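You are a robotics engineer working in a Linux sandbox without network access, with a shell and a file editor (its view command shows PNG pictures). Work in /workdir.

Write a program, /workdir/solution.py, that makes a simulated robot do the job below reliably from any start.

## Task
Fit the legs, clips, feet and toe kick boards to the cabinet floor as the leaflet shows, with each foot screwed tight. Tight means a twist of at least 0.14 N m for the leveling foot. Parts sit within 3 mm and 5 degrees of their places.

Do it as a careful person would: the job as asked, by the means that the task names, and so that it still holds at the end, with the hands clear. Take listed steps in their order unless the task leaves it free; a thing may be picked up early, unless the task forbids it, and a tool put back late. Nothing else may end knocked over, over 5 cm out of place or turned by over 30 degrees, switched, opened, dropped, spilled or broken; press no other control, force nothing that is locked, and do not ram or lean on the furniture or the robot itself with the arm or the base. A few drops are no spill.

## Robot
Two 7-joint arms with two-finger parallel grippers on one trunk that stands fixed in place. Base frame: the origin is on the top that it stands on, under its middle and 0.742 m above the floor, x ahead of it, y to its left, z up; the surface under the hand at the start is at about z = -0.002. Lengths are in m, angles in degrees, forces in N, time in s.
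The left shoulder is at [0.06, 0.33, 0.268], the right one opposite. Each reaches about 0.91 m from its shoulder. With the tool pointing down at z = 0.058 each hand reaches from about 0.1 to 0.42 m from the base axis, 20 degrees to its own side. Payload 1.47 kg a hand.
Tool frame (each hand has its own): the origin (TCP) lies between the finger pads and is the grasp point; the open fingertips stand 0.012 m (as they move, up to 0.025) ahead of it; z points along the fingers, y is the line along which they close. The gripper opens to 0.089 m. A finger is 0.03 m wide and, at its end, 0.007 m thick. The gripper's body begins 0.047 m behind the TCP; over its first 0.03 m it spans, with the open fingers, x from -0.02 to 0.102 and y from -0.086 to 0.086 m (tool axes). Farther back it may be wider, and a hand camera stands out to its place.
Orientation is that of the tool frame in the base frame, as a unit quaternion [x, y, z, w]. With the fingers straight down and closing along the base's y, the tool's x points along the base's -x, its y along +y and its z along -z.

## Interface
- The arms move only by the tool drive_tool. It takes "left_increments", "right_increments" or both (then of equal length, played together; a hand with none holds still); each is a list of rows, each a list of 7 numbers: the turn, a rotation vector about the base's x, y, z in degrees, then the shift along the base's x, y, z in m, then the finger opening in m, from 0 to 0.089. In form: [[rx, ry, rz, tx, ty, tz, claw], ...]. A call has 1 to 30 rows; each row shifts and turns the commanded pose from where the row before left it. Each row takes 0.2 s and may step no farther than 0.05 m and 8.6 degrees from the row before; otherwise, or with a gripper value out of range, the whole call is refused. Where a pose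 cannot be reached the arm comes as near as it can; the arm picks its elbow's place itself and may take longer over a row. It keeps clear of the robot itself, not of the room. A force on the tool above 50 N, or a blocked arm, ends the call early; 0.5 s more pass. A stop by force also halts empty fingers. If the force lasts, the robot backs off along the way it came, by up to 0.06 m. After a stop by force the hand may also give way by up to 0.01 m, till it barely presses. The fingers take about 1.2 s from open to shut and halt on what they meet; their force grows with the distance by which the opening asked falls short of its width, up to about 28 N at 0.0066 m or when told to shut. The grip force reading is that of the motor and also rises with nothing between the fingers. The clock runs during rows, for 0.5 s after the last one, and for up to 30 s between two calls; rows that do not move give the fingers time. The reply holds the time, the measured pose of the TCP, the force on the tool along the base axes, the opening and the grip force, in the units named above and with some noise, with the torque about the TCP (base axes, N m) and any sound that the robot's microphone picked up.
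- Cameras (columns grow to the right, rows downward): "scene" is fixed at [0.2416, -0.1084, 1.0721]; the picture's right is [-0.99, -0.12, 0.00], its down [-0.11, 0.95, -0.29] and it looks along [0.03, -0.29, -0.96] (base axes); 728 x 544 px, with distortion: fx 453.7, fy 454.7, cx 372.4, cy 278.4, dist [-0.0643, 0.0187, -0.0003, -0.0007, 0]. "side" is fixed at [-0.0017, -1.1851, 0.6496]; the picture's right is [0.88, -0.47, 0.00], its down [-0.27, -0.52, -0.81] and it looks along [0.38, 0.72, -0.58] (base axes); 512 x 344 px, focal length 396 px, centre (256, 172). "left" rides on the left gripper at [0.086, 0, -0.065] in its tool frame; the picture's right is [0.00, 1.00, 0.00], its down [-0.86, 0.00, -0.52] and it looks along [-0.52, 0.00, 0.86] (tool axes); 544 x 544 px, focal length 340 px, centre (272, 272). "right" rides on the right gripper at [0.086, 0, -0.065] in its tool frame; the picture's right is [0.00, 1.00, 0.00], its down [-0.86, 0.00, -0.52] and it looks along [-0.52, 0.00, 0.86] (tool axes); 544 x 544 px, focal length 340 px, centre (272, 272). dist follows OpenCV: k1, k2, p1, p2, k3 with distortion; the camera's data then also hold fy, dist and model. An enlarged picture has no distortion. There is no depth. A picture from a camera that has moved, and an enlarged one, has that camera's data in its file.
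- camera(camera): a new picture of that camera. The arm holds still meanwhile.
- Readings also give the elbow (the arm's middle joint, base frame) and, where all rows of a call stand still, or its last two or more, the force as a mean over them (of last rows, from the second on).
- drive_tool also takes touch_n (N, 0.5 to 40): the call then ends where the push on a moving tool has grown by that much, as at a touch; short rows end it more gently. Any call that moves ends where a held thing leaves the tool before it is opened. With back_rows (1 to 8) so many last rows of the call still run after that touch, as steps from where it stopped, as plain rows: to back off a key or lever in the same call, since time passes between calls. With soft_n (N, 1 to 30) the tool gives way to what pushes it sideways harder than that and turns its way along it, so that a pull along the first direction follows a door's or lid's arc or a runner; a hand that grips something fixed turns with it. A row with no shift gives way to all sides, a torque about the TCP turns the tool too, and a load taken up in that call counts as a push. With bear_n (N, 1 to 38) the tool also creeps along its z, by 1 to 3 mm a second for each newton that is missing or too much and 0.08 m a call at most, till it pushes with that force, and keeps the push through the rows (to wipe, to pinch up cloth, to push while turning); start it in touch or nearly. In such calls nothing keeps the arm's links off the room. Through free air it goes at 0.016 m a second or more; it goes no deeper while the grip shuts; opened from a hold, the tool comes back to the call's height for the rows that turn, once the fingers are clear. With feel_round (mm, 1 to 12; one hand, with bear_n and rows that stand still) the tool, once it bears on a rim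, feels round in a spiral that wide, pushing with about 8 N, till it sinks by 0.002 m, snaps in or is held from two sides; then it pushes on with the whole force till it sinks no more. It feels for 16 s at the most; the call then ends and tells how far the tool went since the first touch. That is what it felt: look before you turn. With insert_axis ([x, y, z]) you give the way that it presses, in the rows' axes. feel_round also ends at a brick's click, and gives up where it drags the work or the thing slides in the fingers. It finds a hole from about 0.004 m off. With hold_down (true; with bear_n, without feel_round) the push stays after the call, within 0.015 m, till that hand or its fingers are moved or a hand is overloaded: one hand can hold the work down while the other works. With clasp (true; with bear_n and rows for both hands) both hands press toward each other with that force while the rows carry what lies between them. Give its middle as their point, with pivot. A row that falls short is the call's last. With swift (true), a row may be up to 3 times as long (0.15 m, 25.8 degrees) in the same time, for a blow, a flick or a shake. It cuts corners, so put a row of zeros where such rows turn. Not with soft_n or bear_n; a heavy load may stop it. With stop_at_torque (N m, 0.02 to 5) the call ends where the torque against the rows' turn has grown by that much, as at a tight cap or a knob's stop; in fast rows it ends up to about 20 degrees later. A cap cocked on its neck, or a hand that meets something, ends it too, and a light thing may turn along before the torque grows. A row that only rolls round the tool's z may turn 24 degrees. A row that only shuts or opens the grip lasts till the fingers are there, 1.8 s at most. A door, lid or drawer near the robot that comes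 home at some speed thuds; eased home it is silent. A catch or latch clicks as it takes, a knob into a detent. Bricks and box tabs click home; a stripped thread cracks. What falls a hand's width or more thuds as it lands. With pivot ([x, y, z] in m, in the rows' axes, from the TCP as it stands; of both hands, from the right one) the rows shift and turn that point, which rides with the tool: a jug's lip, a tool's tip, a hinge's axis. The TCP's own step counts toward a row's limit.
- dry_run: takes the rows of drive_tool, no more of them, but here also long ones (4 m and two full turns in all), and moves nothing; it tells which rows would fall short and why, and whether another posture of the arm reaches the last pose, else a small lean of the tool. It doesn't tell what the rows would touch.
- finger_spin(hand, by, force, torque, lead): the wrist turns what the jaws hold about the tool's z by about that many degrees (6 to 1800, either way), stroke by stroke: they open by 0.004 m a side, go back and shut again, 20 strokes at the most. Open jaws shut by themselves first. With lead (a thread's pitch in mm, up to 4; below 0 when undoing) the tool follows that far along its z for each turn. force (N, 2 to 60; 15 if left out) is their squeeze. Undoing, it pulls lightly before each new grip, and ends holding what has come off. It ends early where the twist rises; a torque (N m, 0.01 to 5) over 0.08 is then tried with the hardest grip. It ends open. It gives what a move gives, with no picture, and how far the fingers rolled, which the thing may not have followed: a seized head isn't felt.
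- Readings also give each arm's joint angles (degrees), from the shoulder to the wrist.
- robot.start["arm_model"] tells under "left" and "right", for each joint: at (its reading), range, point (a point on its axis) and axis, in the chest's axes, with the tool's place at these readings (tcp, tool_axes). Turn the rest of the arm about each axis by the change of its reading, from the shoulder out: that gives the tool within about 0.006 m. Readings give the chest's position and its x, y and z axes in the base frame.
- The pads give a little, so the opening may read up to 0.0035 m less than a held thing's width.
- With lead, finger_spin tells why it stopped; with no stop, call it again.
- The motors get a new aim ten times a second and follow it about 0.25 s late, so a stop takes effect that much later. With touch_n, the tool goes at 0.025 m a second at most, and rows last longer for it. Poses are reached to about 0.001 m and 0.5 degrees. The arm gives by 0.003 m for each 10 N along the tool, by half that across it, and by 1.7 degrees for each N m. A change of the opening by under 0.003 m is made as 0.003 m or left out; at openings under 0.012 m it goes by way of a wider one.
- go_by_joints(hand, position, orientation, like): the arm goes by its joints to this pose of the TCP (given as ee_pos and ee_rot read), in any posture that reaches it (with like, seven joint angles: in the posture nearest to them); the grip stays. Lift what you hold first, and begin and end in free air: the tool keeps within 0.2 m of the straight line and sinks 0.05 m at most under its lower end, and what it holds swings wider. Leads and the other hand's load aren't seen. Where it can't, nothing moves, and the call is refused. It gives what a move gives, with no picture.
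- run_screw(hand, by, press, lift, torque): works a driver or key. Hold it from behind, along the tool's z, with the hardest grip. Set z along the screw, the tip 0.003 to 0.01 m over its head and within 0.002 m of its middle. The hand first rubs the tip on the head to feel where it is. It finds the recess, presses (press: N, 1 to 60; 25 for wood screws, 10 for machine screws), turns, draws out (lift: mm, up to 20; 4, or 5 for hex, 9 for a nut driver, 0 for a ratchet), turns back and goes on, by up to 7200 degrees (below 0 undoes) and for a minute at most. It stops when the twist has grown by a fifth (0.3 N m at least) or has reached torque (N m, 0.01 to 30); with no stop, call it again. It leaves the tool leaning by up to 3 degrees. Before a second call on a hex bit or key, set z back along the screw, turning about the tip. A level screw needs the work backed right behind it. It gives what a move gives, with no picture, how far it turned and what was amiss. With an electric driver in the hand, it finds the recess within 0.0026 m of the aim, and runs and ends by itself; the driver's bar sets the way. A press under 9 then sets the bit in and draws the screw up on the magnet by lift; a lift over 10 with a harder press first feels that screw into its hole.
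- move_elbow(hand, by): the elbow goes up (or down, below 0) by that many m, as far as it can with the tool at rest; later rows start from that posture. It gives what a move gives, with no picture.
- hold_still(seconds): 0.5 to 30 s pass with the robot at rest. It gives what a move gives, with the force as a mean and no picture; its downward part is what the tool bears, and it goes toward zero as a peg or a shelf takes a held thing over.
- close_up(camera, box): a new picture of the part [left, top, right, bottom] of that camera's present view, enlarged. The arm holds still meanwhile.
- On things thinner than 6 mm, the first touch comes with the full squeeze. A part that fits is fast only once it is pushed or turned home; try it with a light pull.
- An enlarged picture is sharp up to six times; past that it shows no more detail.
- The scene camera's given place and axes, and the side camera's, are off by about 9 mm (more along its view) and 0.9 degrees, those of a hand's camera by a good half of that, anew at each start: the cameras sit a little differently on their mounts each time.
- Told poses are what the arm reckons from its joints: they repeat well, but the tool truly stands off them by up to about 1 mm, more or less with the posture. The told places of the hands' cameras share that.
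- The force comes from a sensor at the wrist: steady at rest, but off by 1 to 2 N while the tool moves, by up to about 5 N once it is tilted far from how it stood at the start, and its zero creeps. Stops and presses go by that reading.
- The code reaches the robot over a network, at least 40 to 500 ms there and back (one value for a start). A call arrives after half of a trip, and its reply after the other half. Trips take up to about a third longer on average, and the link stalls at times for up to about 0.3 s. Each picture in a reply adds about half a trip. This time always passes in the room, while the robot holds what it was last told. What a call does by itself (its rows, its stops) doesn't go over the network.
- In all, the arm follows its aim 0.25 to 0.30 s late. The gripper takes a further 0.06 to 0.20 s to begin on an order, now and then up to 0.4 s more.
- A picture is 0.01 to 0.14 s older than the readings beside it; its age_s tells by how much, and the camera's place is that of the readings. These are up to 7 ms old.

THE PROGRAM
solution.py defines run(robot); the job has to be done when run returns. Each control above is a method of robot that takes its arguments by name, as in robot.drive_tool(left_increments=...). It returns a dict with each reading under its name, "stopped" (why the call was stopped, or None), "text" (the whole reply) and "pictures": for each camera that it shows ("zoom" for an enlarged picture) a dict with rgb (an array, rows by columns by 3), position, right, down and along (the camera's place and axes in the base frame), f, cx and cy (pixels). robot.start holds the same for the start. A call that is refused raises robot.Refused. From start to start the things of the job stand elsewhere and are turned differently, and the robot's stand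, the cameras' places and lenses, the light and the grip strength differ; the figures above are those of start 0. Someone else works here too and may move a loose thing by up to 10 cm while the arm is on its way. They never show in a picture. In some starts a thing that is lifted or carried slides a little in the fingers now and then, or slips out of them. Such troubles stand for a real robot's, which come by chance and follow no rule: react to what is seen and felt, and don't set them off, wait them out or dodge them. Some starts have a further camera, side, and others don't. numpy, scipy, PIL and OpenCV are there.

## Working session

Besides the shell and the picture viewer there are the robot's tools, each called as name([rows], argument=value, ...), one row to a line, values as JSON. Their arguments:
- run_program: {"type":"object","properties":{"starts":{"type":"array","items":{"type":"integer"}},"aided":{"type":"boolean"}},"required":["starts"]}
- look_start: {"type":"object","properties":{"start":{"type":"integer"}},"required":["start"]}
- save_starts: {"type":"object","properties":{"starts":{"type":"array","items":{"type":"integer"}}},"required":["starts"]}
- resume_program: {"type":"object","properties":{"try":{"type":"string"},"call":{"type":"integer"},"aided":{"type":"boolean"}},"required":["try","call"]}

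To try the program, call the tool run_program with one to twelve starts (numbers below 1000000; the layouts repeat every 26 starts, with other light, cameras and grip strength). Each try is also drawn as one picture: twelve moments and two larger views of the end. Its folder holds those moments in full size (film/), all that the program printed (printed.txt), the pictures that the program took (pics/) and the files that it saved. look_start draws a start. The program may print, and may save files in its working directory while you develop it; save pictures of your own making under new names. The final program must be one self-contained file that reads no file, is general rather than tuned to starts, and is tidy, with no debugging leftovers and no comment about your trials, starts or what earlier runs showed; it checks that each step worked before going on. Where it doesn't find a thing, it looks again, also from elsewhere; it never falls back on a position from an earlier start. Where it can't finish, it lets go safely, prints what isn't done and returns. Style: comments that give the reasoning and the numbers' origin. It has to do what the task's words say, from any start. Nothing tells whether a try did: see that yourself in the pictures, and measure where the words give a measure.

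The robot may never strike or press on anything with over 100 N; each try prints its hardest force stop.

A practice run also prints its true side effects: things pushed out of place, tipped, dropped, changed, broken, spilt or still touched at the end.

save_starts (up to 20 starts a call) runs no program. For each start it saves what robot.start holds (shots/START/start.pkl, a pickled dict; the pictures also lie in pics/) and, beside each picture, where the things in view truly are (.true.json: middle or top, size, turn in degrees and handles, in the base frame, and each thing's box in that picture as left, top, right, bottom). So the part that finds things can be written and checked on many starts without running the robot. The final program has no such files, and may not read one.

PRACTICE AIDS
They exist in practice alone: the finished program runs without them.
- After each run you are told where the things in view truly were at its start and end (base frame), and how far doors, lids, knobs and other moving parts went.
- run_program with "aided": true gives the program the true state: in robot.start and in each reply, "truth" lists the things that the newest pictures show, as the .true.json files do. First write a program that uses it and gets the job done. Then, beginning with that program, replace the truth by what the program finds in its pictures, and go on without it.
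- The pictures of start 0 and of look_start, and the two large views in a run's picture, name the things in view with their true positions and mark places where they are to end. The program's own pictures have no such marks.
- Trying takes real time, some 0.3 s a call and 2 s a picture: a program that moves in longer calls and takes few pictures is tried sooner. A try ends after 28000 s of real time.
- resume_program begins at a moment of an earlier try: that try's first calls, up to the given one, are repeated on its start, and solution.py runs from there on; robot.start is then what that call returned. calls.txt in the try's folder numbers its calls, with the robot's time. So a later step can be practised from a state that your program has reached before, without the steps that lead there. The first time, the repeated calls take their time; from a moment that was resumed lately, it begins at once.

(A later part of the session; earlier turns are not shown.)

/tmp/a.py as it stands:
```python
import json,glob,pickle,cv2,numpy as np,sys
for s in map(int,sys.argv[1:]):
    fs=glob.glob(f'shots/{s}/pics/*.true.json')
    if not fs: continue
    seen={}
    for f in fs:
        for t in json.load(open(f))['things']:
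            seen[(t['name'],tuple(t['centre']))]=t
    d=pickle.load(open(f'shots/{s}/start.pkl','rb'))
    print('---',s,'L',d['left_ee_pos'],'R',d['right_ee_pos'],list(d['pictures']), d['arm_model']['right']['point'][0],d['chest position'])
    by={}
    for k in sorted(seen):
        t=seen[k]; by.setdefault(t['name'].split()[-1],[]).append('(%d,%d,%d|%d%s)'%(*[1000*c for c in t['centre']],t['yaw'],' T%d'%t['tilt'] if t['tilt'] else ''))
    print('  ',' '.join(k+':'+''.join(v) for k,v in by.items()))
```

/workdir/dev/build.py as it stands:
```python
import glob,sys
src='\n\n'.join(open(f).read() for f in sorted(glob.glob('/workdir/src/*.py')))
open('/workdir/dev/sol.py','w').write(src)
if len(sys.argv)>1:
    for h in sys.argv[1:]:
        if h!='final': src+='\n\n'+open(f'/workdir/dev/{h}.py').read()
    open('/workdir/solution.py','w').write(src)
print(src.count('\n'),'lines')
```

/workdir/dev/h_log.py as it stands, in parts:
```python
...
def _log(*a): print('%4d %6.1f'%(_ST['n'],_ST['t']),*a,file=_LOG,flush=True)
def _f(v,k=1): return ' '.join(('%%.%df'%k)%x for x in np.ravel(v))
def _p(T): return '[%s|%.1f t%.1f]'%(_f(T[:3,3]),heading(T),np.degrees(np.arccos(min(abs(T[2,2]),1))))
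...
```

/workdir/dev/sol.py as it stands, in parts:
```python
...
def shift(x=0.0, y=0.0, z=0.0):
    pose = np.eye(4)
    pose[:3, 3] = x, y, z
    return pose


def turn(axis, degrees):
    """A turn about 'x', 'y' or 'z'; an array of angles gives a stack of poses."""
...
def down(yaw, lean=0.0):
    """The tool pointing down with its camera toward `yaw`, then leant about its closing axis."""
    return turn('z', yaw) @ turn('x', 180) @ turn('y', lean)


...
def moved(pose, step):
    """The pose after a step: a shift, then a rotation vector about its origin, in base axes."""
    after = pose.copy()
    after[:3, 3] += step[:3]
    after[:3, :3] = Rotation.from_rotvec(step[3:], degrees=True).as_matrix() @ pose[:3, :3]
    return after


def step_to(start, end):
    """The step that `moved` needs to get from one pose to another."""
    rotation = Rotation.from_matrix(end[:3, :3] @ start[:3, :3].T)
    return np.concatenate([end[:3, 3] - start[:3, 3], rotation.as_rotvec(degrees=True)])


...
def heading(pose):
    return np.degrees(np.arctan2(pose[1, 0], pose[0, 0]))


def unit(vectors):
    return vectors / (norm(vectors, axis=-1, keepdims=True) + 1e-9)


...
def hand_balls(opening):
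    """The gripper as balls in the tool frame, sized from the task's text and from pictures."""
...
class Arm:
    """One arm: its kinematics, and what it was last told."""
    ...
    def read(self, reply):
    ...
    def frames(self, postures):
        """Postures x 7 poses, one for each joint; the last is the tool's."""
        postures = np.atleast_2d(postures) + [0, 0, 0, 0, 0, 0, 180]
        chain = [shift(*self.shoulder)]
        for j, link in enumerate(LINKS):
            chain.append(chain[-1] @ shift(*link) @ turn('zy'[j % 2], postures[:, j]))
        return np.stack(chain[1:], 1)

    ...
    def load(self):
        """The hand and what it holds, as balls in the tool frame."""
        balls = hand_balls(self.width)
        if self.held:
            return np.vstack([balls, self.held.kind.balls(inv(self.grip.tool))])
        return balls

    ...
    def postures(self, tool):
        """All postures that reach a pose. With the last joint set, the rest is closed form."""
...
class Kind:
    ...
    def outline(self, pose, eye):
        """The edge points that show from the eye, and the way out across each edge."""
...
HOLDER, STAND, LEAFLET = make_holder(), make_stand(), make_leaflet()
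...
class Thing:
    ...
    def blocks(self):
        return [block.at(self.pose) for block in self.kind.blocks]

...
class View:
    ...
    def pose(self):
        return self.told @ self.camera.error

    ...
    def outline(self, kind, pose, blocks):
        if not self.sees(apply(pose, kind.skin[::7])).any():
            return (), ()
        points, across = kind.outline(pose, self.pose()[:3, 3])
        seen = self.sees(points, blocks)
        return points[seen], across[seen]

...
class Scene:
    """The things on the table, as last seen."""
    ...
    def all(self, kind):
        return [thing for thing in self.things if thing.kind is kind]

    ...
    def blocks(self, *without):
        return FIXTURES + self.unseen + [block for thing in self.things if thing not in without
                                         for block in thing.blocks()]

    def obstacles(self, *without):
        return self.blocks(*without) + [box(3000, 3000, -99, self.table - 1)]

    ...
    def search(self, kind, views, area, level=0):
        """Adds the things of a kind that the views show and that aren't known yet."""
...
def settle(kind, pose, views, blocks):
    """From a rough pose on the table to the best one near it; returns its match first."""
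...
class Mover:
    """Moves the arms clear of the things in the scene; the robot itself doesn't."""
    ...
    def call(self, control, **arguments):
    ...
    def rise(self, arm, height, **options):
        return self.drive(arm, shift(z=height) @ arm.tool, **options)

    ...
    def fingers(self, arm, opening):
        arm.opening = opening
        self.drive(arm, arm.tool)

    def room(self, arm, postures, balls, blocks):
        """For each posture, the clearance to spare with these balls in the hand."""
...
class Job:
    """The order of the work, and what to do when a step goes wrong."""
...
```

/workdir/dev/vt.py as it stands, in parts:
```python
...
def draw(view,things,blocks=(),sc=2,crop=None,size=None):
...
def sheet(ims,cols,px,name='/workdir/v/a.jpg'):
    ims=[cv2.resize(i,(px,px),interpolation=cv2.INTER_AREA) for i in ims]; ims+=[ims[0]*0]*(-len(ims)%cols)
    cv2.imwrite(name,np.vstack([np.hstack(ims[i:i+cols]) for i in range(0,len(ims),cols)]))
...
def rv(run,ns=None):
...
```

```bash
cd /workdir && sed -n '129,134p;143,148p;716,727p' runs/018_start13/log.txt | cut -c1-220; cat > dev/h_x.py <<'E'
def _run(robot):
    J=Job(robot); M=J.mover; arm=M.arms[0]; arm.opening=0
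    M.rise(arm,120)
    def go(q):
        T=arm.frames(q)[0,6]
        try:
            robot.r.go_by_joints(hand='right',position=(T[:3,3]/1000).tolist(),orientation=Rotation.from_matrix(T[:3,:3]).as_quat().tolist(),like=(q*arm.signs).tolist())
        except robot.Refused as e:
            _log('RES no ',_f(q,0),_p(T)); return False
        M.call('hold_still',seconds=.5); _log('RES ok ',_f(q,0),_p(T),'->',_f(arm.joints,0)); return True
    base=np.array([20,-15,0,115,0,40,0.])
    for rep in 0,1:
        go(base)
        for q in ([20,-15,0,115,0,5,0],[20,-15,0,115,0,-10,0],[20,-15,0,115,0,-30,0],[20,-15,0,115,80,40,0],[20,-15,0,115,80,5,0],[20,-15,0,115,80,-14,0],[20,-15,0,115,-80,-14,50],[20,-15,0,115,120,-40,0],[20,-30,0,85,0,40,0],[20,-15,0,115,120,40,0]):
            if go(np.array(q,float)): go(base)
        M.fingers(arm,60)
E
python3 dev/build.py h_log h_x
```

```text
 139  250.3 == fit_part right leg[433.0 60.8 -4.4|44.2 t0.0] g0 [90.0 -52.3 21.0|0.0 t0.0]
 140  253.1    r go  [432.9 61.4 210.3|44.0 t0.0] F 0.0 -0.4 -0.1 T0.00 w46.0 
 142  254.2   confirm leg True m0.49 step 0.0 0.0 0.0 -0.0 0.0 -0.6 true-est 0.0 -0.8 -0.1 tilt 0
 143  256.2    r d20(-0.5 -0.2 -0.1 -96.4) to5 [433.6 61.7 193.0|44.1 t0.9] F -0.4 -0.6 0.7 T0.01 w46.0 STOP stopped in row 6 (right hand): the force on the tool changed
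 143  256.2 !! SETBACK the hand met something on its way down
 144  259.2    r go  [433.3 -83.2 293.1|-89.9 t20.1] F 0.0 -0.3 0.0 T-0.01 w46.0 
 155  271.2 == fit_part right leg[433.0 60.8 -4.4|43.6 t0.0] g0 [90.0 -52.3 21.0|0.0 t0.0]
 156  275.2    r go  [432.9 60.9 210.2|43.4 t0.1] F 0.1 -0.3 0.0 T0.01 w46.0 
 158  276.3   confirm leg True m0.49 step -0.0 -0.2 0.0 -0.0 0.0 0.0 true-est 0.0 -0.6 -0.1 tilt 0
 159  278.3    r d20(0.2 0.2 -0.4 -96.2) to5 [433.7 61.1 193.1|43.4 t0.9] F -0.7 -0.9 0.7 T0.01 w46.0 STOP stopped in row 6 (right hand): the force on the tool changed
 159  278.3 !! SETBACK the hand met something on its way down
 160  281.4    r go  [433.9 -83.5 293.3|-90.3 t19.9] F 0.0 -0.4 -0.2 T-0.01 w46.0 
 690 1332.4 == fit_part right foot[330.4 130.4 -0.6|45.0 t51.0] g3 [90.0 52.3 86.0|0.0 t0.0]
 691 1335.2    r go  [301.8 308.9 427.4|79.8 t38.4] F 0.4 -0.8 -0.4 T0.02 w59.6 
 692 1337.0    r go  [351.4 150.7 175.4|45.0 t21.1] F 0.6 -0.6 -0.7 T-0.03 w59.6 
 694 1338.0   confirm foot True m0.48 step 0.6 1.8 0.0 0.0 -0.0 -0.5 true-est 0.3 -0.7 -0.4 tilt 51
 695 1343.0    r d21(-0.6 0.4 2.2 -102.5) to5 [351.3 152.7 71.4|44.4 t20.9] F 0.5 -0.6 -0.5 T-0.02 w59.6 
 696 1343.0   confirm foot True m0.53 step 0.1 0.1 -0.0 -0.0 0.0 -0.2 true-est 0.2 -0.8 -0.4 tilt 51
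 697 1345.7    r d9(-0.2 0.7 -0.0 -36.2) to5 [351.5 153.0 35.9|44.1 t21.2] F 0.5 -0.7 -0.4 T-0.02 w59.6 
 698 1347.5    r d1(0.0 0.0 0.0 0.0)  [351.5 153.0 36.1|44.1 t21.2] F 0.5 -0.5 -0.1 T-0.02 w43.6 
 699 1349.7    r d8(0.0 0.0 0.0 140.0)  [351.5 153.6 175.6|44.1 t20.9] F 0.4 -0.7 -0.6 T-0.03 w28.8 STOP stopped in row 8 (right hand): the held thing left the tool; heard: thud
 699 1349.7 !! SETBACK stopped in row 8 (right hand): the held thing left the tool; the commanded pose is now the measured one
 700 1350.5    r d1(0.0 0.0 0.0 7.4)  [351.3 153.2 182.3|44.1 t20.9] F 0.4 -0.7 -0.6 T-0.03 w0.0 
 700 1350.5 !! SETBACK a foot slipped out of the fingers
1919 lines
```

resume_program(try="018_start13", call=179)

```text
start 13: the program ran to its end; ended at 310 s after 0 calls; force stops 0; side effects: kick leg1 is still touched; picture: runs/019_start13/film.png
truly, at the start (base frame, m): cabinet floor middle [0.359, -0.171, 0.015], turned -84.0 degrees; cabinet leg middle [0.298, 0.096, 0.038], turned -12.0 degrees; toe kick clip middle [0.225, -0.676, 0.002], turned -22.0 degrees; cabinet leg middle [0.433, 0.06, 0.038], turned 44.0 degrees; toe kick clip middle [0.1, -0.568, 0.002], turned 86.0 degrees; cabinet leg middle [0.308, 0.157, 0.038], turned -43.0 degrees; toe kick clip middle [0.398, -0.569, 0.002], turned -87.0 degrees; cabinet leg middle [0.411, 0.119, 0.038], turned -126.0 degrees; toe kick clip middle [0.492, -0.585, 0.002], turned 15.0 degrees; toe kick board middle [0.093, 0.142, 0.04], turned -180.0 degrees; toe kick board middle [0.304, -0.388, 0.045], turned 8.0 degrees; leveling foot middle [0.493, -0.665, 0.013], turned -104.0 degrees; leveling foot middle [0.263, -0.45, 0.017], turned -169.0 degrees; leveling foot middle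 [0.291, -0.6, 0.013], turned 16.0 degrees; leveling foot middle [0.172, -0.499, 0.01], turned -5.0 degrees; board stand middle [0.326, -0.004, 0.004], turned 7.0 degrees
truly, at the end (base frame, m): cabinet floor middle [0.359, -0.171, 0.015], turned -84.0 degrees; cabinet leg middle [0.42, -0.256, 0.059], turned 5.0 degrees; toe kick clip middle [0.225, -0.676, 0.002], turned -22.0 degrees; cabinet leg middle [0.433, 0.06, 0.178], turned 43.0 degrees; toe kick clip middle [0.1, -0.568, 0.002], turned 86.0 degrees; cabinet leg middle [0.311, 0.158, 0.038], turned -43.0 degrees; toe kick clip middle [0.398, -0.569, 0.002], turned -87.0 degrees; cabinet leg middle [0.316, -0.266, 0.059], turned -174.0 degrees; toe kick clip middle [0.492, -0.585, 0.002], turned 15.0 degrees; toe kick board middle [0.093, 0.142, 0.04], turned -180.0 degrees; toe kick board middle [0.304, -0.388, 0.045], turned 8.0 degrees; leveling foot middle [0.493, -0.665, 0.013], turned -104.0 degrees; leveling foot middle [0.263, -0.45, 0.017], turned -169.0 degrees; leveling foot middle [0.291, -0.6, 0.013], turned 16.0 degrees; leveling foot middle [0.172, -0.499, 0.01], turned -5.0 degrees; leaflet middle [0.576, 0.026, 0.128], turned 97.0 degrees
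CRASH KeyError('right')
```

```bash
cd /workdir && sed -n '34,57p' runs/018_start13/log.txt | grep -i "leaf\|table\|stand\|board"; sed -i 's/J=Job(robot); M=J.mover;/M=Mover(robot,Scene());/' dev/h_x.py; python3 dev/build.py h_log h_x; python3 /tmp/a.py 13 | grep -i leaf
```

```text
  77  115.1 table -4.37 5.98 3.69 -2.48 -0.06 -0.45 -0.14; -5.22 0.16 3.78 0.22 0.19 -0.92;
  77  115.1    leaflet [524.5 482.7 -4.4|-83.3 t0.0]
  77  115.1    leaflet [631.1 -454.3 -4.4|-83.1 t0.0]
  77  115.1    leaflet [575.7 26.0 -4.4|-83.2 t0.0]
  77  115.1    board [305.3 -395.3 0.1|8.1 t0.1]
  77  115.1    board [93.0 149.3 -4.8|-179.6 t0.2]
  77  115.1    board stand [326.0 -3.4 -4.4|6.8 t0.0]
  77  115.1    board stand [305.3 -395.2 -4.4|8.2 t0.0]
1919 lines
```

resume_program(try="018_start13", call=179)

```text
start 13: the program ran to its end; ended at 436 s after 78 calls; force stops 0; side effects: none; picture: runs/020_start13/film.png
truly, at the start (base frame, m): cabinet floor middle [0.359, -0.171, 0.015], turned -84.0 degrees; cabinet leg middle [0.298, 0.096, 0.038], turned -12.0 degrees; toe kick clip middle [0.225, -0.676, 0.002], turned -22.0 degrees; cabinet leg middle [0.433, 0.06, 0.038], turned 44.0 degrees; toe kick clip middle [0.1, -0.568, 0.002], turned 86.0 degrees; cabinet leg middle [0.308, 0.157, 0.038], turned -43.0 degrees; toe kick clip middle [0.398, -0.569, 0.002], turned -87.0 degrees; cabinet leg middle [0.411, 0.119, 0.038], turned -126.0 degrees; toe kick clip middle [0.492, -0.585, 0.002], turned 15.0 degrees; toe kick board middle [0.093, 0.142, 0.04], turned -180.0 degrees; toe kick board middle [0.304, -0.388, 0.045], turned 8.0 degrees; leveling foot middle [0.493, -0.665, 0.013], turned -104.0 degrees; leveling foot middle [0.263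, -0.45, 0.017], turned -169.0 degrees; leveling foot middle [0.291, -0.6, 0.013], turned 16.0 degrees; leveling foot middle [0.172, -0.499, 0.01], turned -5.0 degrees; board stand middle [0.326, -0.004, 0.004], turned 7.0 degrees
truly, at the end (base frame, m): cabinet floor middle [0.359, -0.171, 0.015], turned -84.0 degrees; cabinet leg middle [0.42, -0.256, 0.059], turned 5.0 degrees; toe kick clip middle [0.225, -0.676, 0.002], turned -22.0 degrees; cabinet leg middle [0.809, -0.178, 0.013], turned -69.0 degrees; toe kick clip middle [0.1, -0.568, 0.002], turned 86.0 degrees; cabinet leg middle [0.311, 0.158, 0.038], turned -43.0 degrees; toe kick clip middle [0.398, -0.569, 0.002], turned -87.0 degrees; cabinet leg middle [0.316, -0.266, 0.059], turned -174.0 degrees; toe kick clip middle [0.492, -0.585, 0.002], turned 15.0 degrees; toe kick board middle [0.093, 0.142, 0.04], turned -180.0 degrees; toe kick board middle [0.304, -0.388, 0.045], turned 8.0 degrees; leveling foot middle [0.493, -0.665, 0.013], turned -104.0 degrees; leveling foot middle [0.263, -0.45, 0.017], turned -169.0 degrees; leveling foot middle [0.291, -0.6, 0.013], turned 16.0 degrees; leveling foot middle [0.172, -0.499, 0.01], turned -5.0 degrees; leaflet middle [0.576, 0.026, 0.128], turned 96.0 degrees
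```

```bash
cd /workdir && grep RES runs/020_start13/log.txt | grep -v "RES ok  20 -15 0 115 0 40 0" | cut -c1-150
```

```text
   3  318.1 RES ok  20 -15 0 115 0 5 0 [608.7 -130.3 590.9|20.0 t75.0] -> 19 -15 1 115 1 5 -0
   5  324.3 RES ok  20 -15 0 115 0 -10 0 [598.1 -134.1 657.5|152.0 t90.0] -> 20 -15 1 115 2 -10 -2
   7  330.4 RES ok  20 -15 0 115 0 -30 0 [559.7 -148.1 737.3|-160.0 t70.0] -> 22 -15 -2 115 1 -30 -2
   9  337.3 RES ok  20 -15 0 115 80 40 0 [549.6 -46.4 522.9|-29.0 t75.9] -> 21 -15 -1 115 80 40 0
  11  344.3 RES ok  20 -15 0 115 80 5 0 [619.6 -183.1 546.8|-63.3 t79.2] -> 22 -15 -2 115 78 5 1
  12  347.7 RES no  20 -15 0 115 80 -14 0 [619.5 -266.3 565.9|-82.3 t82.7]
  12  347.7 RES no  20 -15 0 115 -80 -14 50 [529.6 -19.2 565.9|110.4 t82.7]
  12  347.7 RES no  20 -15 0 115 120 -40 0 [542.5 -354.4 450.2|-116.5 t63.3]
  13  351.2 RES ok  20 -30 0 85 0 40 0 [424.4 -197.4 862.1|20.0 t85.0] -> 18 -30 1 85 2 40 -1
  15  358.7 RES ok  20 -15 0 115 120 40 0 [564.7 -53.6 589.6|-29.5 t79.4] -> 21 -15 -1 115 119 40 0
  19  369.1 RES ok  20 -15 0 115 0 5 0 [608.7 -130.3 590.9|20.0 t75.0] -> 19 -15 1 115 1 5 -1
  21  374.5 RES ok  20 -15 0 115 0 -10 0 [598.1 -134.1 657.5|152.0 t90.0] -> 20 -15 0 115 3 -10 -2
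  23  380.6 RES ok  20 -15 0 115 0 -30 0 [559.7 -148.1 737.3|-160.0 t70.0] -> 23 -15 -2 115 1 -30 -2
  25  387.3 RES ok  20 -15 0 115 80 40 0 [549.6 -46.4 522.9|-29.0 t75.9] -> 21 -15 -0 115 80 40 -0
  27  394.1 RES ok  20 -15 0 115 80 5 0 [619.6 -183.1 546.8|-63.3 t79.2] -> 21 -15 -1 115 80 5 -0
  29  401.1 RES ok  20 -15 0 115 80 -14 0 [619.5 -266.3 565.9|-82.3 t82.7] -> 21 -15 -1 116 74 -15 6
  31  407.8 RES ok  20 -15 0 115 -80 -14 50 [529.6 -19.2 565.9|110.4 t82.7] -> 22 -15 -2 117 -73 -14 43
  33  415.4 RES ok  20 -15 0 115 120 -40 0 [542.5 -354.4 450.2|-116.5 t63.3] -> 20 -15 -0 115 119 -40 0
  35  422.9 RES ok  20 -30 0 85 0 40 0 [424.4 -197.4 862.1|20.0 t85.0] -> 19 -30 1 85 1 40 -1
  37  431.2 RES ok  20 -15 0 115 120 40 0 [564.7 -53.6 589.6|-29.5 t79.4] -> 22 -15 -2 115 120 40 -0
```

```bash
cd /workdir && cat > /tmp/ref.py <<'E'
import sys,re,glob; sys.path.insert(0,'dev')
from sol import *
R=Arm('right',-1)
def meas(a,b):
    T=R.frames(np.linspace(a,b,41))[:,6]; s=step_to(T[0],T[-1])
    S=np.array([moved(T[0],s*t) for t in np.linspace(0,1,41)])
    dev=max(min(norm(step_to(t,x)[3:]) for x in S[::2]) for t in T[::2])
    g=T[:,2,:3]; ang=lambda u,v:np.degrees(np.arccos(np.clip(u@v,-1,1)))
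    tip=ang(g,g[0]); z=T[:,:3,2]; tilt=ang(z,np.array([0,0,-1.]))
    w=T[:,:3,3]; st=norm(np.cross(w-w[0],unit(w[-1]-w[0])),axis=1).max()
    return 'dev %.0f rot %.0f tipmax %.0f tipend %.0f tipsum %.0f| tilt %.0f %.0f %.0f | zsw %.0f %.0f| stray %.0f sag %.0f len %.0f'%(dev,norm(s[3:]),tip.max(),tip[-1],(tip+ang(g,g[-1])).max()-tip[-1],tilt[0],tilt.max(),tilt[-1],ang(z,z[0]).max(),ang(z,z[0])[-1],st,w[[0,-1],2].min()-w[:,2].min(),norm(s[:3]))
base=np.array([20,-15,0,115,0,40,0.])
for q,ok in zip(([20,-15,0,115,0,5,0],[20,-15,0,115,0,-10,0],[20,-15,0,115,0,-30,0],[20,-15,0,115,80,40,0],[20,-15,0,115,80,5,0],[20,-15,0,115,80,-14,0],[20,-15,0,115,-80,-14,50],[20,-15,0,115,120,-40,0],[20,-30,0,85,0,40,0],[20,-15,0,115,120,40,0]),'1111100011'):
    print(ok,meas(base,np.array(q,float)))
seen=set()
for f in sorted(glob.glob('runs/018*/log.txt')):
    for l in open(f):
        m=re.search('REFUSED go.*from (.*) to (.*) w',l)
        if m:
            a,b=[np.array(x.split(),float) for x in m.groups()]
            k=tuple(np.round(a/10))
            if k in seen: continue
            seen.add(k); print(0,a[4:],b[4:],meas(a,b))
E
python3 /tmp/ref.py
```

```text
1 dev 0 rot 35 tipmax 35 tipend 35 tipsum 0| tilt 40 75 75 | zsw 35 35| stray 12 sag 0 len 155
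1 dev 0 rot 50 tipmax 50 tipend 50 tipsum 0| tilt 40 90 90 | zsw 50 50| stray 24 sag 0 len 218
1 dev 0 rot 70 tipmax 70 tipend 70 tipsum 0| tilt 40 110 110 | zsw 70 70| stray 47 sag 0 len 296
1 dev 0 rot 80 tipmax 79 tipend 79 tipsum 0| tilt 40 76 76 | zsw 49 49| stray 24 sag 0 len 129
1 dev 6 rot 86 tipmax 76 tipend 76 tipsum 3| tilt 40 79 79 | zsw 39 39| stray 51 sag 0 len 123
0 dev 10 rot 94 tipmax 77 tipend 77 tipsum 5| tilt 40 83 83 | zsw 44 44| stray 80 sag 0 len 181
0 dev 15 rot 56 tipmax 49 tipend 49 tipsum 2| tilt 40 83 83 | zsw 44 44| stray 80 sag 0 len 181
0 dev 24 rot 135 tipmax 83 tipend 80 tipsum 32| tilt 40 83 63 | zsw 44 37| stray 147 sag 0 len 212
1 dev 0 rot 45 tipmax 45 tipend 45 tipsum 0| tilt 40 85 85 | zsw 45 45| stray 44 sag 0 len 449
1 dev 0 rot 120 tipmax 117 tipend 117 tipsum 1| tilt 40 101 101 | zsw 68 68| stray 50 sag 0 len 174
0 [170.6 -66.5 157.6] [86.   4.3 20.8] dev 36 rot 171 tipmax 71 tipend 71 tipsum 61| tilt 0 71 71 | zsw 71 71| stray 75 sag 3 len 403
0 [141.9 -58.8 137.4] [ 70.6   2.  102.8] dev 10 rot 109 tipmax 57 tipend 57 tipsum 15| tilt 29 68 66 | zsw 50 50| stray 60 sag 0 len 279
0 [120.4 -44.6 147.1] [ 59.8   9.1 107.6] dev 5 rot 114 tipmax 60 tipend 60 tipsum 10| tilt 47 67 62 | zsw 46 46| stray 65 sag 0 len 245
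0 [114.4 -36.3 151.4] [ 56.8  13.2 109.8] dev 3 rot 113 tipmax 65 tipend 65 tipsum 8| tilt 54 68 61 | zsw 42 42| stray 59 sag 0 len 224
0 [109.7 -26.5 159.7] [ 54.5  18.1 113.9] dev 2 rot 114 tipmax 57 tipend 57 tipsum 7| tilt 48 60 53 | zsw 38 38| stray 51 sag 0 len 216
0 [105.6 -21.7 157.9] [ 52.4  20.5 113. ] dev 1 rot 113 tipmax 56 tipend 56 tipsum 7| tilt 51 59 51 | zsw 39 39| stray 49 sag 0 len 225
0 [-2.9 33.4  6. ] [-80.  -14.   51.6] dev 11 rot 51 tipmax 44 tipend 44 tipsum 0| tilt 20 63 63 | zsw 43 43| stray 47 sag 0 len 174
0 [-91.1   1.3  47.5] [-157.1  -61.3   97.3] dev 13 rot 44 tipmax 41 tipend 41 tipsum 3| tilt 54 55 20 | zsw 44 44| stray 15 sag 0 len 234
0 [ 23.8  20.2 -83.7] [ 42.7 -30.1 -28.5] dev 4 rot 43 tipmax 39 tipend 39 tipsum 1| tilt 29 59 59 | zsw 30 30| stray 55 sag 0 len 385
0 [ 95.9 -14.  -44.7] [ 61.   14.4 -72.7] dev 3 rot 88 tipmax 51 tipend 51 tipsum 1| tilt 73 74 66 | zsw 51 51| stray 45 sag 0 len 376
0 [119.  -31.4 102.9] [66.9 -0.3 43.4] dev 7 rot 129 tipmax 70 tipend 70 tipsum 6| tilt 46 65 65 | zsw 51 51| stray 59 sag 0 len 404
0 [126.8 -28.2 109.9] [83.3  6.6 56.4] dev 4 rot 120 tipmax 55 tipend 55 tipsum 4| tilt 41 60 60 | zsw 51 51| stray 58 sag 0 len 383
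0 [126.6 -25.2  93.1] [83.6  7.8 28.7] dev 7 rot 129 tipmax 82 tipend 82 tipsum 5| tilt 51 72 72 | zsw 52 52| stray 60 sag 0 len 416
0 [-15.5 -38.  101.4] [-162.   -52.   115.9] dev 16 rot 132 tipmax 115 tipend 115 tipsum 15| tilt 104 104 20 | zsw 86 86| stray 142 sag 0 len 479
0 [-82.7   1.2  82.8] [-171.1  -57.9  124.5] dev 11 rot 43 tipmax 43 tipend 43 tipsum 2| tilt 43 43 0 | zsw 43 43| stray 12 sag 7 len 302
0 [-67.    5.5  66.3] [-171.1  -57.9  124.5] dev 14 rot 43 tipmax 43 tipend 43 tipsum 7| tilt 43 46 0 | zsw 43 43| stray 15 sag 11 len 301
0 [-72.7  -0.5  64.5] [-171.1  -57.9  124.5] dev 12 rot 43 tipmax 43 tipend 43 tipsum 5| tilt 43 45 0 | zsw 43 43| stray 15 sag 11 len 301
0 [-71.9   0.   63.6] [-171.1  -57.9  124.5] dev 12 rot 43 tipmax 43 tipend 43 tipsum 5| tilt 43 45 0 | zsw 43 43| stray 15 sag 11 len 301
0 [ 146.5  -67.9 -158.9] [  72.8   -0.4 -147.4] dev 22 rot 74 tipmax 73 tipend 73 tipsum 9| tilt 23 81 80 | zsw 71 70| stray 73 sag 0 len 405
0 [ 140.4  -60.3 -160.2] [  69.7    3.4 -148. ] dev 24 rot 83 tipmax 81 tipend 81 tipsum 7| tilt 51 94 91 | zsw 62 59| stray 40 sag 0 len 314
0 [ 132.4  -54.5 -160.7] [  65.7    6.3 -148.3] dev 21 rot 73 tipmax 73 tipend 73 tipsum 9| tilt 55 93 88 | zsw 48 43| stray 26 sag 0 len 259
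0 [ 131.8  -51.4 -145.5] [ 66.    4.5 -37. ] dev 23 rot 37 tipmax 37 tipend 34 tipsum 11| tilt 59 93 87 | zsw 35 35| stray 105 sag 0 len 330
0 [ 123.9  -41.8 -114.5] [ 62.    9.3 -21.5] dev 20 rot 26 tipmax 28 tipend 22 tipsum 12| tilt 57 86 80 | zsw 28 26| stray 111 sag 0 len 332
```

```bash
cd /workdir && python3 - <<'E'
import re
s=open('/tmp/ref.py').read()
a=s.index('def meas'); b=s.index('base=')
s=s[:a]+'''def meas(a,b):
    F=R.frames(np.linspace(a,b,41)); o=[];d=[]
    for f in F:
        ax=np.array([f[j,:3,2-j%2] for j in range(7)]); lv=(f[6,:3,3]-f[:,:3,3])/1000
        Jc=np.c_[np.cross(ax,lv),ax].T
        o.append(np.linalg.svd(Jc)[1][-1]); d.append(det(np.delete(Jc,2,1)))
    return 'smin %.3f %.3f %.3f det %.3f %.3f'%(o[0],min(o),o[-1],d[0],d[-1])
'''+s[b:]
exec(s)
E
```

```text
1 smin 0.179 0.094 0.094 det -0.030 -0.011
1 smin 0.179 0.061 0.061 det -0.030 -0.002
1 smin 0.179 0.059 0.084 det -0.030 0.009
1 smin 0.179 0.178 0.178 det -0.030 -0.029
1 smin 0.179 0.065 0.065 det -0.030 -0.010
0 smin 0.179 0.011 0.011 det -0.030 0.001
0 smin 0.179 0.011 0.011 det -0.030 0.001
0 smin 0.179 0.011 0.104 det -0.030 0.015
1 smin 0.179 0.130 0.130 det -0.030 -0.014
1 smin 0.179 0.178 0.178 det -0.030 -0.029
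0 [170.6 -66.5 157.6] [86.   4.3 20.8] smin 0.170 0.019 0.043 det 0.009 -0.003
0 [141.9 -58.8 137.4] [ 70.6   2.  102.8] smin 0.178 0.007 0.054 det 0.008 -0.004
0 [120.4 -44.6 147.1] [ 59.8   9.1 107.6] smin 0.134 0.011 0.084 det 0.009 -0.007
0 [114.4 -36.3 151.4] [ 56.8  13.2 109.8] smin 0.104 0.008 0.099 det 0.008 -0.009
0 [109.7 -26.5 159.7] [ 54.5  18.1 113.9] smin 0.065 0.002 0.106 det 0.005 -0.010
0 [105.6 -21.7 157.9] [ 52.4  20.5 113. ] smin 0.046 0.001 0.114 det 0.004 -0.011
0 [-2.9 33.4  6. ] [-80.  -14.   51.6] smin 0.186 0.006 0.008 det -0.028 0.001
0 [-91.1   1.3  47.5] [-157.1  -61.3   97.3] smin 0.048 0.007 0.153 det -0.010 0.034
0 [ 23.8  20.2 -83.7] [ 42.7 -30.1 -28.5] smin 0.129 0.005 0.078 det -0.013 0.012
0 [ 95.9 -14.  -44.7] [ 61.   14.4 -72.7] smin 0.012 0.003 0.103 det 0.001 -0.015
0 [119.  -31.4 102.9] [66.9 -0.3 43.4] smin 0.079 0.001 0.042 det 0.011 -0.008
0 [126.8 -28.2 109.9] [83.3  6.6 56.4] smin 0.073 0.005 0.068 det 0.009 -0.013
0 [126.6 -25.2  93.1] [83.6  7.8 28.7] smin 0.072 0.015 0.074 det 0.006 -0.014
0 [-15.5 -38.  101.4] [-162.   -52.   115.9] smin 0.115 0.096 0.173 det 0.007 0.006
0 [-82.7   1.2  82.8] [-171.1  -57.9  124.5] smin 0.026 0.008 0.159 det -0.002 0.008
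0 [-67.    5.5  66.3] [-171.1  -57.9  124.5] smin 0.042 0.001 0.159 det -0.003 0.008
0 [-72.7  -0.5  64.5] [-171.1  -57.9  124.5] smin 0.028 0.003 0.159 det -0.002 0.008
0 [-71.9   0.   63.6] [-171.1  -57.9  124.5] smin 0.029 0.004 0.159 det -0.002 0.008
0 [ 146.5  -67.9 -158.9] [  72.8   -0.4 -147.4] smin 0.181 0.011 0.055 det 0.002 -0.003
0 [ 140.4  -60.3 -160.2] [  69.7    3.4 -148. ] smin 0.187 0.008 0.079 det -0.005 -0.004
0 [ 132.4  -54.5 -160.7] [  65.7    6.3 -148.3] smin 0.171 0.010 0.092 det -0.002 -0.005
0 [ 131.8  -51.4 -145.5] [ 66.    4.5 -37. ] smin 0.161 0.009 0.081 det -0.003 -0.007
0 [ 123.9  -41.8 -114.5] [ 62.    9.3 -21.5] smin 0.143 0.007 0.098 det -0.001 -0.006
```

```bash
cd /workdir && cat dev/t_plan.py dev/par.sh; cat > /tmp/fam.py <<'E'
import sys; sys.path.insert(0,'dev')
import sol; from sol import *
import pickle
class Rb: pass
S=Scene(); S.unseen=[]
M=Mover.__new__(Mover); M.scene=S; M.arms=[Arm('right',-1),Arm('left',1)]
for a in M.arms: a.joints=a.parked
for arm in M.arms[:1]:
  for az in 0,90,-90,-135:
    print(arm.name,az)
    for r in 110,130,150,170,200,250,300,500,560,600:
        out=[]
        for fam in 1,-1:
            s=''
            for yaw in range(0,360,30):
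                T=shift(60,330*arm.side,0)@turn('z',az)@shift(r,0,60)@down(yaw)
                P=arm.postures(T); P=P[P[:,5]*fam>10]
                ok=len(P) and M.room(arm,P,hand_balls(46),S.obstacles()).max()>0
                s+='#' if ok else '.'
            out.append(s)
        print('  ',r,*out)
E
python3 /tmp/fam.py
```

```text
import sys; sys.path.insert(0,'/workdir/dev')
from vt import *
class Rb: start=pickle.load(open('/workdir/shots/0/start.pkl','rb'))
def setup(n):
    views,S=ldany(n); M=Mover(Rb,S); w=Watcher(S,M); w.overview=views; w.covers=[b for k in SEATS for t in S.all(k) for b in t.blocks()]; P=Planner(S,M,w)
    for a in M.arms: a.joints=a.parked
    return S,M,P
def main(n):
    S,M,P=setup(n); t0=time.time(); L=['']
    def go(a,q):
        o=M.other(a)
        if q is not a.parked and o.joints is not o.parked: go(o,o.parked)
        for i in range(6):
            r=M.route(a,q,not i)
            if r: break
        L[0]+='NOWAY' if not r else '~'*i+('+%d'%(len(r)-1) if len(r)>2 else ''); a.joints=q
    def do(p,goal):
        a=p.arm; a.width=p.grip.width+GAPE; go(a,P.approach(a,p.thing,p.thing.pose,p.grip).high)
        if goal is not None:
            a.held,a.grip,a.width=p.thing,p.grip,p.grip.width; go(a,P.approach(a,p.thing,goal,p.grip).high); a.held=None; a.width+=GAPE
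    p=P.roomier_floor()
    if p: L[0]+=' slide%s'%step_to(S.floor.pose,p.goal)[:2].round(); S.move(S.floor,p.goal)
    for kind in SEATS:
        L[0]+=' |'+kind.name
        for _ in range(10):
            if not S.free_seats(kind): break
            T=S.loose(kind); p=next(filter(None,map(P.direct,T)),None)
            gi=lambda p:[i for i,g in enumerate(GRIPS[kind]) if g is p.grip][0]
            if p:
                L[0]+=' %s%d'%(p.arm.name[0],gi(p)); do(p,P.over(p.goal)); t=p.thing
                t.seat=p.goal; t.pose=S.floor.pose@p.goal
                if kind is FOOT:
                    t.pose=t.pose@shift(z=12); p=P.regrip(t)
                    L[0]+='(%s%d)'%(p.arm.name[0],P.stroke(p.arm,t,P.approach(p.arm,t,t.pose,p.grip))) if p else '(NOSCREW)'
                    if p: do(p,None)
                    t.pose=t.pose@shift(z=-12)
                continue
            p=next(filter(None,map(P.detour,T)),None)
            if not p: L[0]+=' STUCK%s'%[t.middle().round().tolist() for t in T]; break
            L[0]+=' via%s%d(%d,%d,%d)'%(p.arm.name[0],gi(p),*p.goal[:2,3],round(np.degrees(np.arccos(p.goal[2,2])))); do(p,p.goal); p.thing.pose=p.goal
    print(n,'%.0fs'%(time.time()-t0),L[0],flush=True)
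if __name__=='__main__':
    for n in sys.argv[1:]: main(n)
#!/bin/bash
# par.sh script args... : two at a time
export OMP_NUM_THREADS=1 OPENBLAS_NUM_THREADS=1; s=$1; shift; printf '%s\n' "$@" | xargs -P2 -n1 python3 /workdir/dev/$s
right 0
   110 ............ ............
   130 ............ .#.........#
   150 ............ ###.#...#.##
   170 ............ ######.#####
   200 ############ ############
   250 ############ ############
   300 ############ ############
   500 ############ ############
   560 ############ ############
   600 ############ ............
right 90
   110 ............ ............
   130 ............ .#.........#
   150 ............ ###.#...#.##
   170 ............ ######.#####
   200 ############ ############
   250 #....####..# #....####..#
   300 ............ ............
   500 ..#########. ............
   560 ............ ............
   600 ............ ............
right -90
   110 ............ ............
   130 ............ .#.........#
   150 ............ ###.#...#.##
   170 ............ ######.#####
   200 ############ ############
   250 ############ ############
   300 ############ ############
   500 ############ ############
   560 ############ ############
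   600 ############ ............
right -135
   110 ............ ............
   130 ............ .#..........
   150 ............ ###.....#..#
   170 ............ ######.#####
   200 #######.#### ############
   250 ############ ############
   300 ############ ############
   500 ############ ############
   560 ############ ############
   600 ############ ............
```

```bash
cd /workdir && python3 - <<'E'
s=open('/tmp/fam.py').read()
s=s[:s.index('for arm in M.arms[:1]')]+'''
import pickle
am=pickle.load(open('shots/0/start.pkl','rb'))['arm_model']['right']
print([j['range'] for j in (am['joints'] if isinstance(am,dict) else am)])
arm=M.arms[0]
for z,lean in (10,0),(110,0),(10,20),(10,-20),(60,35),(60,-35):
    print(z,lean)
    for r in 110,130,150,170,190,210:
        out=[]
        for fam in 0,1,-1:
            s=''
            for yaw in range(0,360,20):
                T=shift(60,330*arm.side,0)@shift(r,0,z)@down(yaw,lean)
                P=arm.postures(T); P=P[P[:,5]>5] if not fam else P[(P[:,5]<-30)&(P[:,4]*fam>0)]
                ok=len(P) and M.room(arm,P,hand_balls(46),S.blocks()).max()>0
                s+='#' if ok else '.'
            out.append(s)
        print('  ',r,*out)
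'''
exec(s)
E
```

```text
Traceback (most recent call last):
  File "<stdin>", line 21, in <module>
  File "<string>", line 11, in <module>
KeyError: 'joints'
```

```bash
cd /workdir && python3 - <<'E'
s=open('/tmp/fam.py').read()
s=s[:s.index('for arm in M.arms[:1]')]+'''
import pickle
am=pickle.load(open('shots/0/start.pkl','rb'))['arm_model']['right']
print(am['range'])
arm=M.arms[0]
for z,lean in (10,0),(110,0),(10,20),(10,-20),(60,35),(60,-35):
    print(z,lean)
    for r in 110,130,150,170,190,210:
        out=[]
        for fam in 0,1,-1:
            s=''
            for yaw in range(0,360,20):
                T=shift(60,330*arm.side,0)@shift(r,0,z)@down(yaw,lean)
                P=arm.postures(T); P=P[P[:,5]>5] if not fam else P[(P[:,5]<-30)&(P[:,4]*fam>0)]
                ok=len(P) and M.room(arm,P,hand_balls(46),S.blocks()).max()>0
                s+='#' if ok else '.'
            out.append(s)
        print('  ',r,*out)
'''
open('/tmp/fam2.py','w').write(s)
exec(s)
E
```

```text
[[-175.0, 175.0], [-116.0, 118.0], [-175.0, 175.0], [-3.0, 181.0], [-175.0, 175.0], [-95.0, 178.0], [-175.0, 175.0]]
10 0
   110 .................. .................. ..................
   130 .................. .................. ..................
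   150 .................. .................. ####..#.....#..###
   170 .................. ####.###...####### ########...#######
   190 ########....###### ########...####### ########...#######
   210 ################## ################## ##################
110 0
   110 .................. .................. ..................
   130 .................. ###.............## ###.............##
   150 ########....###### ########...####### ########...#######
   170 ########...####### ########...####### ########...#######
   190 ################## ################## ##################
   210 ################## ################## ##################
10 20
   110 .................. .................. ..................
   130 ......#.....#..... ......#.....#..... ......#.....#.....
   150 .....###...##..... .....###...###.... .....###...###....
   170 .....#########.... ....###########... ...############...
   190 ....###########... ....###########... ...############...
   210 ##.#############.# ....############.. ..#############.##
10 -20
   110 ###.............## ###.............## ###.............##
   130 ####...........### ####...........### ####...........###
   150 #####.........#### #####.........#### #####.........####
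   170 #####.........#### ######.......##### #######.....######
   190 ######.......##### ######.......##### #######......#####
   210 #######.#.#.###### ######......###### #########..#.#####
60 35
   110 .................. .................. ..................
   130 ......#######..... ......#######..... ......#######.....
   150 .....#########.... .....#########.... .....#########....
   170 ....###########... ...#############.. ...#############..
   190 ....###########... ...#############.. ..##############..
   210 ...#############.. ...#############.. ..###############.
60 -35
   110 #................. #................. #.................
   130 ####...........### ####...........### ####...........###
   150 #####.........#### #####.........#### #####.........####
   170 ######.......##### #######.....###### #######.....######
   190 ######.......##### #######.....###### ########....######
   210 #######.....###### #######.....###### ########....######
```

```bash
cd /workdir && cat dev/vt.py; python3 - <<'E'
import json,glob
for n in range(26):
    o=set()
    for f in glob.glob(f'/workdir/shots/{n}/pics/*.true.json'):
        d=json.load(open(f)); d=d if isinstance(d,list) else d.get('things',d)
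        for t in d:
            if 'leaflet' in t['name']: o.add((tuple(round(1000*x) for x in t['centre'][:2]),t.get('yaw',t.get('turn'))))
    print(n,sorted(o),end='; ')
E
```

```text
import sys,pickle,time,glob; sys.path.insert(0,'/workdir/dev')
from sol import *
import sol
np.set_printoptions(precision=2,suppress=True,linewidth=170)
KN={'floor':FLOOR,'leg':LEG,'clip':CLIP,'foot':FOOT,'board':BOARD,'holder':HOLDER,'stand':STAND,'leaflet':LEAFLET}
def tpose(t):
    k=KN.get(t['name'].split()[-1])
    if k is None: return None,None
    T=shift(*1000*np.array(t['centre']))@turn('z',t['yaw']-(90 if k is CLIP else 0))@shift(*-k.middle)
    return k,T
def robot_balls(v):
    B=[]
    for a in (Arm('right',-1),Arm('left',1)):
        c,r=a.shells(a.frames(v['joints'][a.name])); h=hand_balls(v['width'][a.name])
        B+=[np.c_[c[0],r],np.c_[apply(v['tool'][a.name],h[:,:3]),h[:,3]]]
    return np.vstack(B)
def load(n):
    f=glob.glob(f'/workdir/runs/01[01]_start{n}/survey.pkl')[0]; V,t0=pickle.load(open(f,'rb')); cams={}; views=[]; truth={}
    for v in V:
        if v['arm'] not in cams: cams[v['arm']]=Camera(v['pic'],v['tool'][v['arm']])
        w=View(v['pic'],cams[v['arm']],robot_balls(v)); w.rgb=v['pic']['rgb']; w.raw=v; views.append(w)
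        for t in v['truth']: truth[t['name'],tuple(np.round(t['centre'],2))]=t
    return views,cams,list(truth.values())
def draw(view,things,blocks=(),sc=2,crop=None,size=None):
    im=cv2.resize(view.rgb[...,::-1].copy(),None,fx=sc,fy=sc,interpolation=cv2.INTER_CUBIC)
    for t in things:
        P,_=view.outline(t.kind,t.pose,[b for o in things if o is not t for b in o.blocks()]+list(blocks))
        for p in (view.project(P)[0] if len(P) else ()): cv2.circle(im,tuple(int(x*16) for x in (p+.5)*sc-.5),16,(0,0,255),-1,cv2.LINE_AA,4)
    if crop is not None:
        p,d=view.project(np.array(crop)); r=int(size*view.f/d*sc/2)
        im=cv2.getRectSubPix(im,(2*r,2*r),tuple(map(float,p*sc)))
    return im
def sheet(ims,cols,px,name='/workdir/v/a.jpg'):
    ims=[cv2.resize(i,(px,px),interpolation=cv2.INTER_AREA) for i in ims]; ims+=[ims[0]*0]*(-len(ims)%cols)
    cv2.imwrite(name,np.vstack([np.hstack(ims[i:i+cols]) for i in range(0,len(ims),cols)]))
AREA=((-70,-950),(560,560))
KK={k.name:k for k in KN.values()}
def ld(n):
    views,cams,truth=load(n)
    th,err=pickle.load(open(f'/tmp/fit{n}.pkl','rb'))
    for k,c in cams.items(): c.error=err[k]
    [v.mark_robot() for v in views]
    S=Scene(); S.unseen=[]; S.things=[Thing(KK[a],p) for a,p in th]; S.floor=S.things[0]; S.table=S.floor.pose[2,3]
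    return views,S,truth
_MC={}
def rv(run,ns=None):
    "views of a logged run: dict n -> View with .rec, .S (scene), .held"
    V=pickle.load(open(glob.glob(f'/workdir/runs/{run}/views.pkl')[0],'rb')); cams={}; out={}
    for i,r in enumerate(V):
        if ns is not None and r['n'] not in ns and i>3 and r['arm'] in cams and len(cams[r['arm']].mats)>2 : continue
        pic=dict(r['pic'],rgb=cv2.imdecode(r['png'],1))
        if r['arm'] not in cams: cams[r['arm']]=Camera(pic,r['tool'])
        c=cams[r['arm']]; c.error=r['error']
        v=View(pic,c,r['balls']); v.rgb=pic['rgb']; v.rec=r
        S=v.S=Scene(); S.unseen=[]; S.table=r['table']; S.things=[Thing(KK[a],p) for a,p,s in r['things']]; S.floor=S.things[0] if S.things else None
        v.held=None
        if r['held'] is not None: v.held=S.things[r['held']]; v.held.pose=r['tool']@r['hold']
        out[r['n']]=v
    return out
def ldany(n):
    if str(n).isdigit():
        views,S,_=ld(int(n))
    else:
        V=list(rv(n).values()); i=next(i for i,v in enumerate(V) if len(v.S.things)>1); views,S=V[:i],V[i].S
    S.unseen=[box(600,800,0,275,740,860)]
    return views,S
0 [((588, -132), 91.0)]; 1 [((583, -62), 96.0)]; 2 [((625, -356), -85.0)]; 3 [((589, 1), 93.0)]; 4 [((578, -186), 87.0)]; 5 [((584, -136), 92.0)]; 6 []; 7 [((559, 123), 97.0)]; 8 []; 9 [((606, -208), -85.0)]; 10 [((586, -24), 85.0)]; 11 [((608, -278), -84.0)]; 12 [((568, -106), 96.0)]; 13 []; 14 [((607, -281), -85.0)]; 15 [((582, -171), 86.0)]; 16 [((579, 199), 86.0)]; 17 [((559, -106), 93.0)]; 18 []; 19 [((524, -73), 84.0)]; 20 [((562, 151), 89.0)]; 21 [((564, -169), 88.0)]; 22 []; 23 [((567, -89), 84.0)]; 24 [((571, -130), 84.0)]; 25 [((561, -3), 85.0)]; 
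```

```bash
cd /workdir && rm -f v/a.jpg; cat > /tmp/b.py <<'E'
import sys; sys.path.insert(0,'dev')
from vt import *
V=rv('018_start13'); S=V[142].S
L=S.all(LEAFLET)
vs=[v for n,v in V.items() if n<78]
t=L[2]
vs.sort(key=lambda v:-len(v.outline(LEAFLET,t.pose,[])[0]))
for v in vs: v.camera.error=V[142].rec['error'] if v.rec['arm']=='right' else v.camera.error
sheet([draw(v,L) for v in vs[:5]+[V[142]]],3,520)
for t in L:
    for tw in np.eye(4),turn('z',180):
        s,p=settle(LEAFLET,t.pose@tw,vs,[]); print(p[:2,3],heading(p),s)
E
python3 /tmp/b.py
```

```text
[524.52 482.65] -83.25209966629113 0.5384105029187782
[524.57 483.06] 96.71125425606361 0.47242758168662097
[ 631.1  -454.46] -83.07583581409736 0.4782739681061386
[ 630.94 -454.53] 96.94160556956365 0.3297602153561343
[575.68  25.98] -83.17957871316727 0.33092444298057333
[575.99  26.02] 96.87558253370997 0.4811550898289834
```

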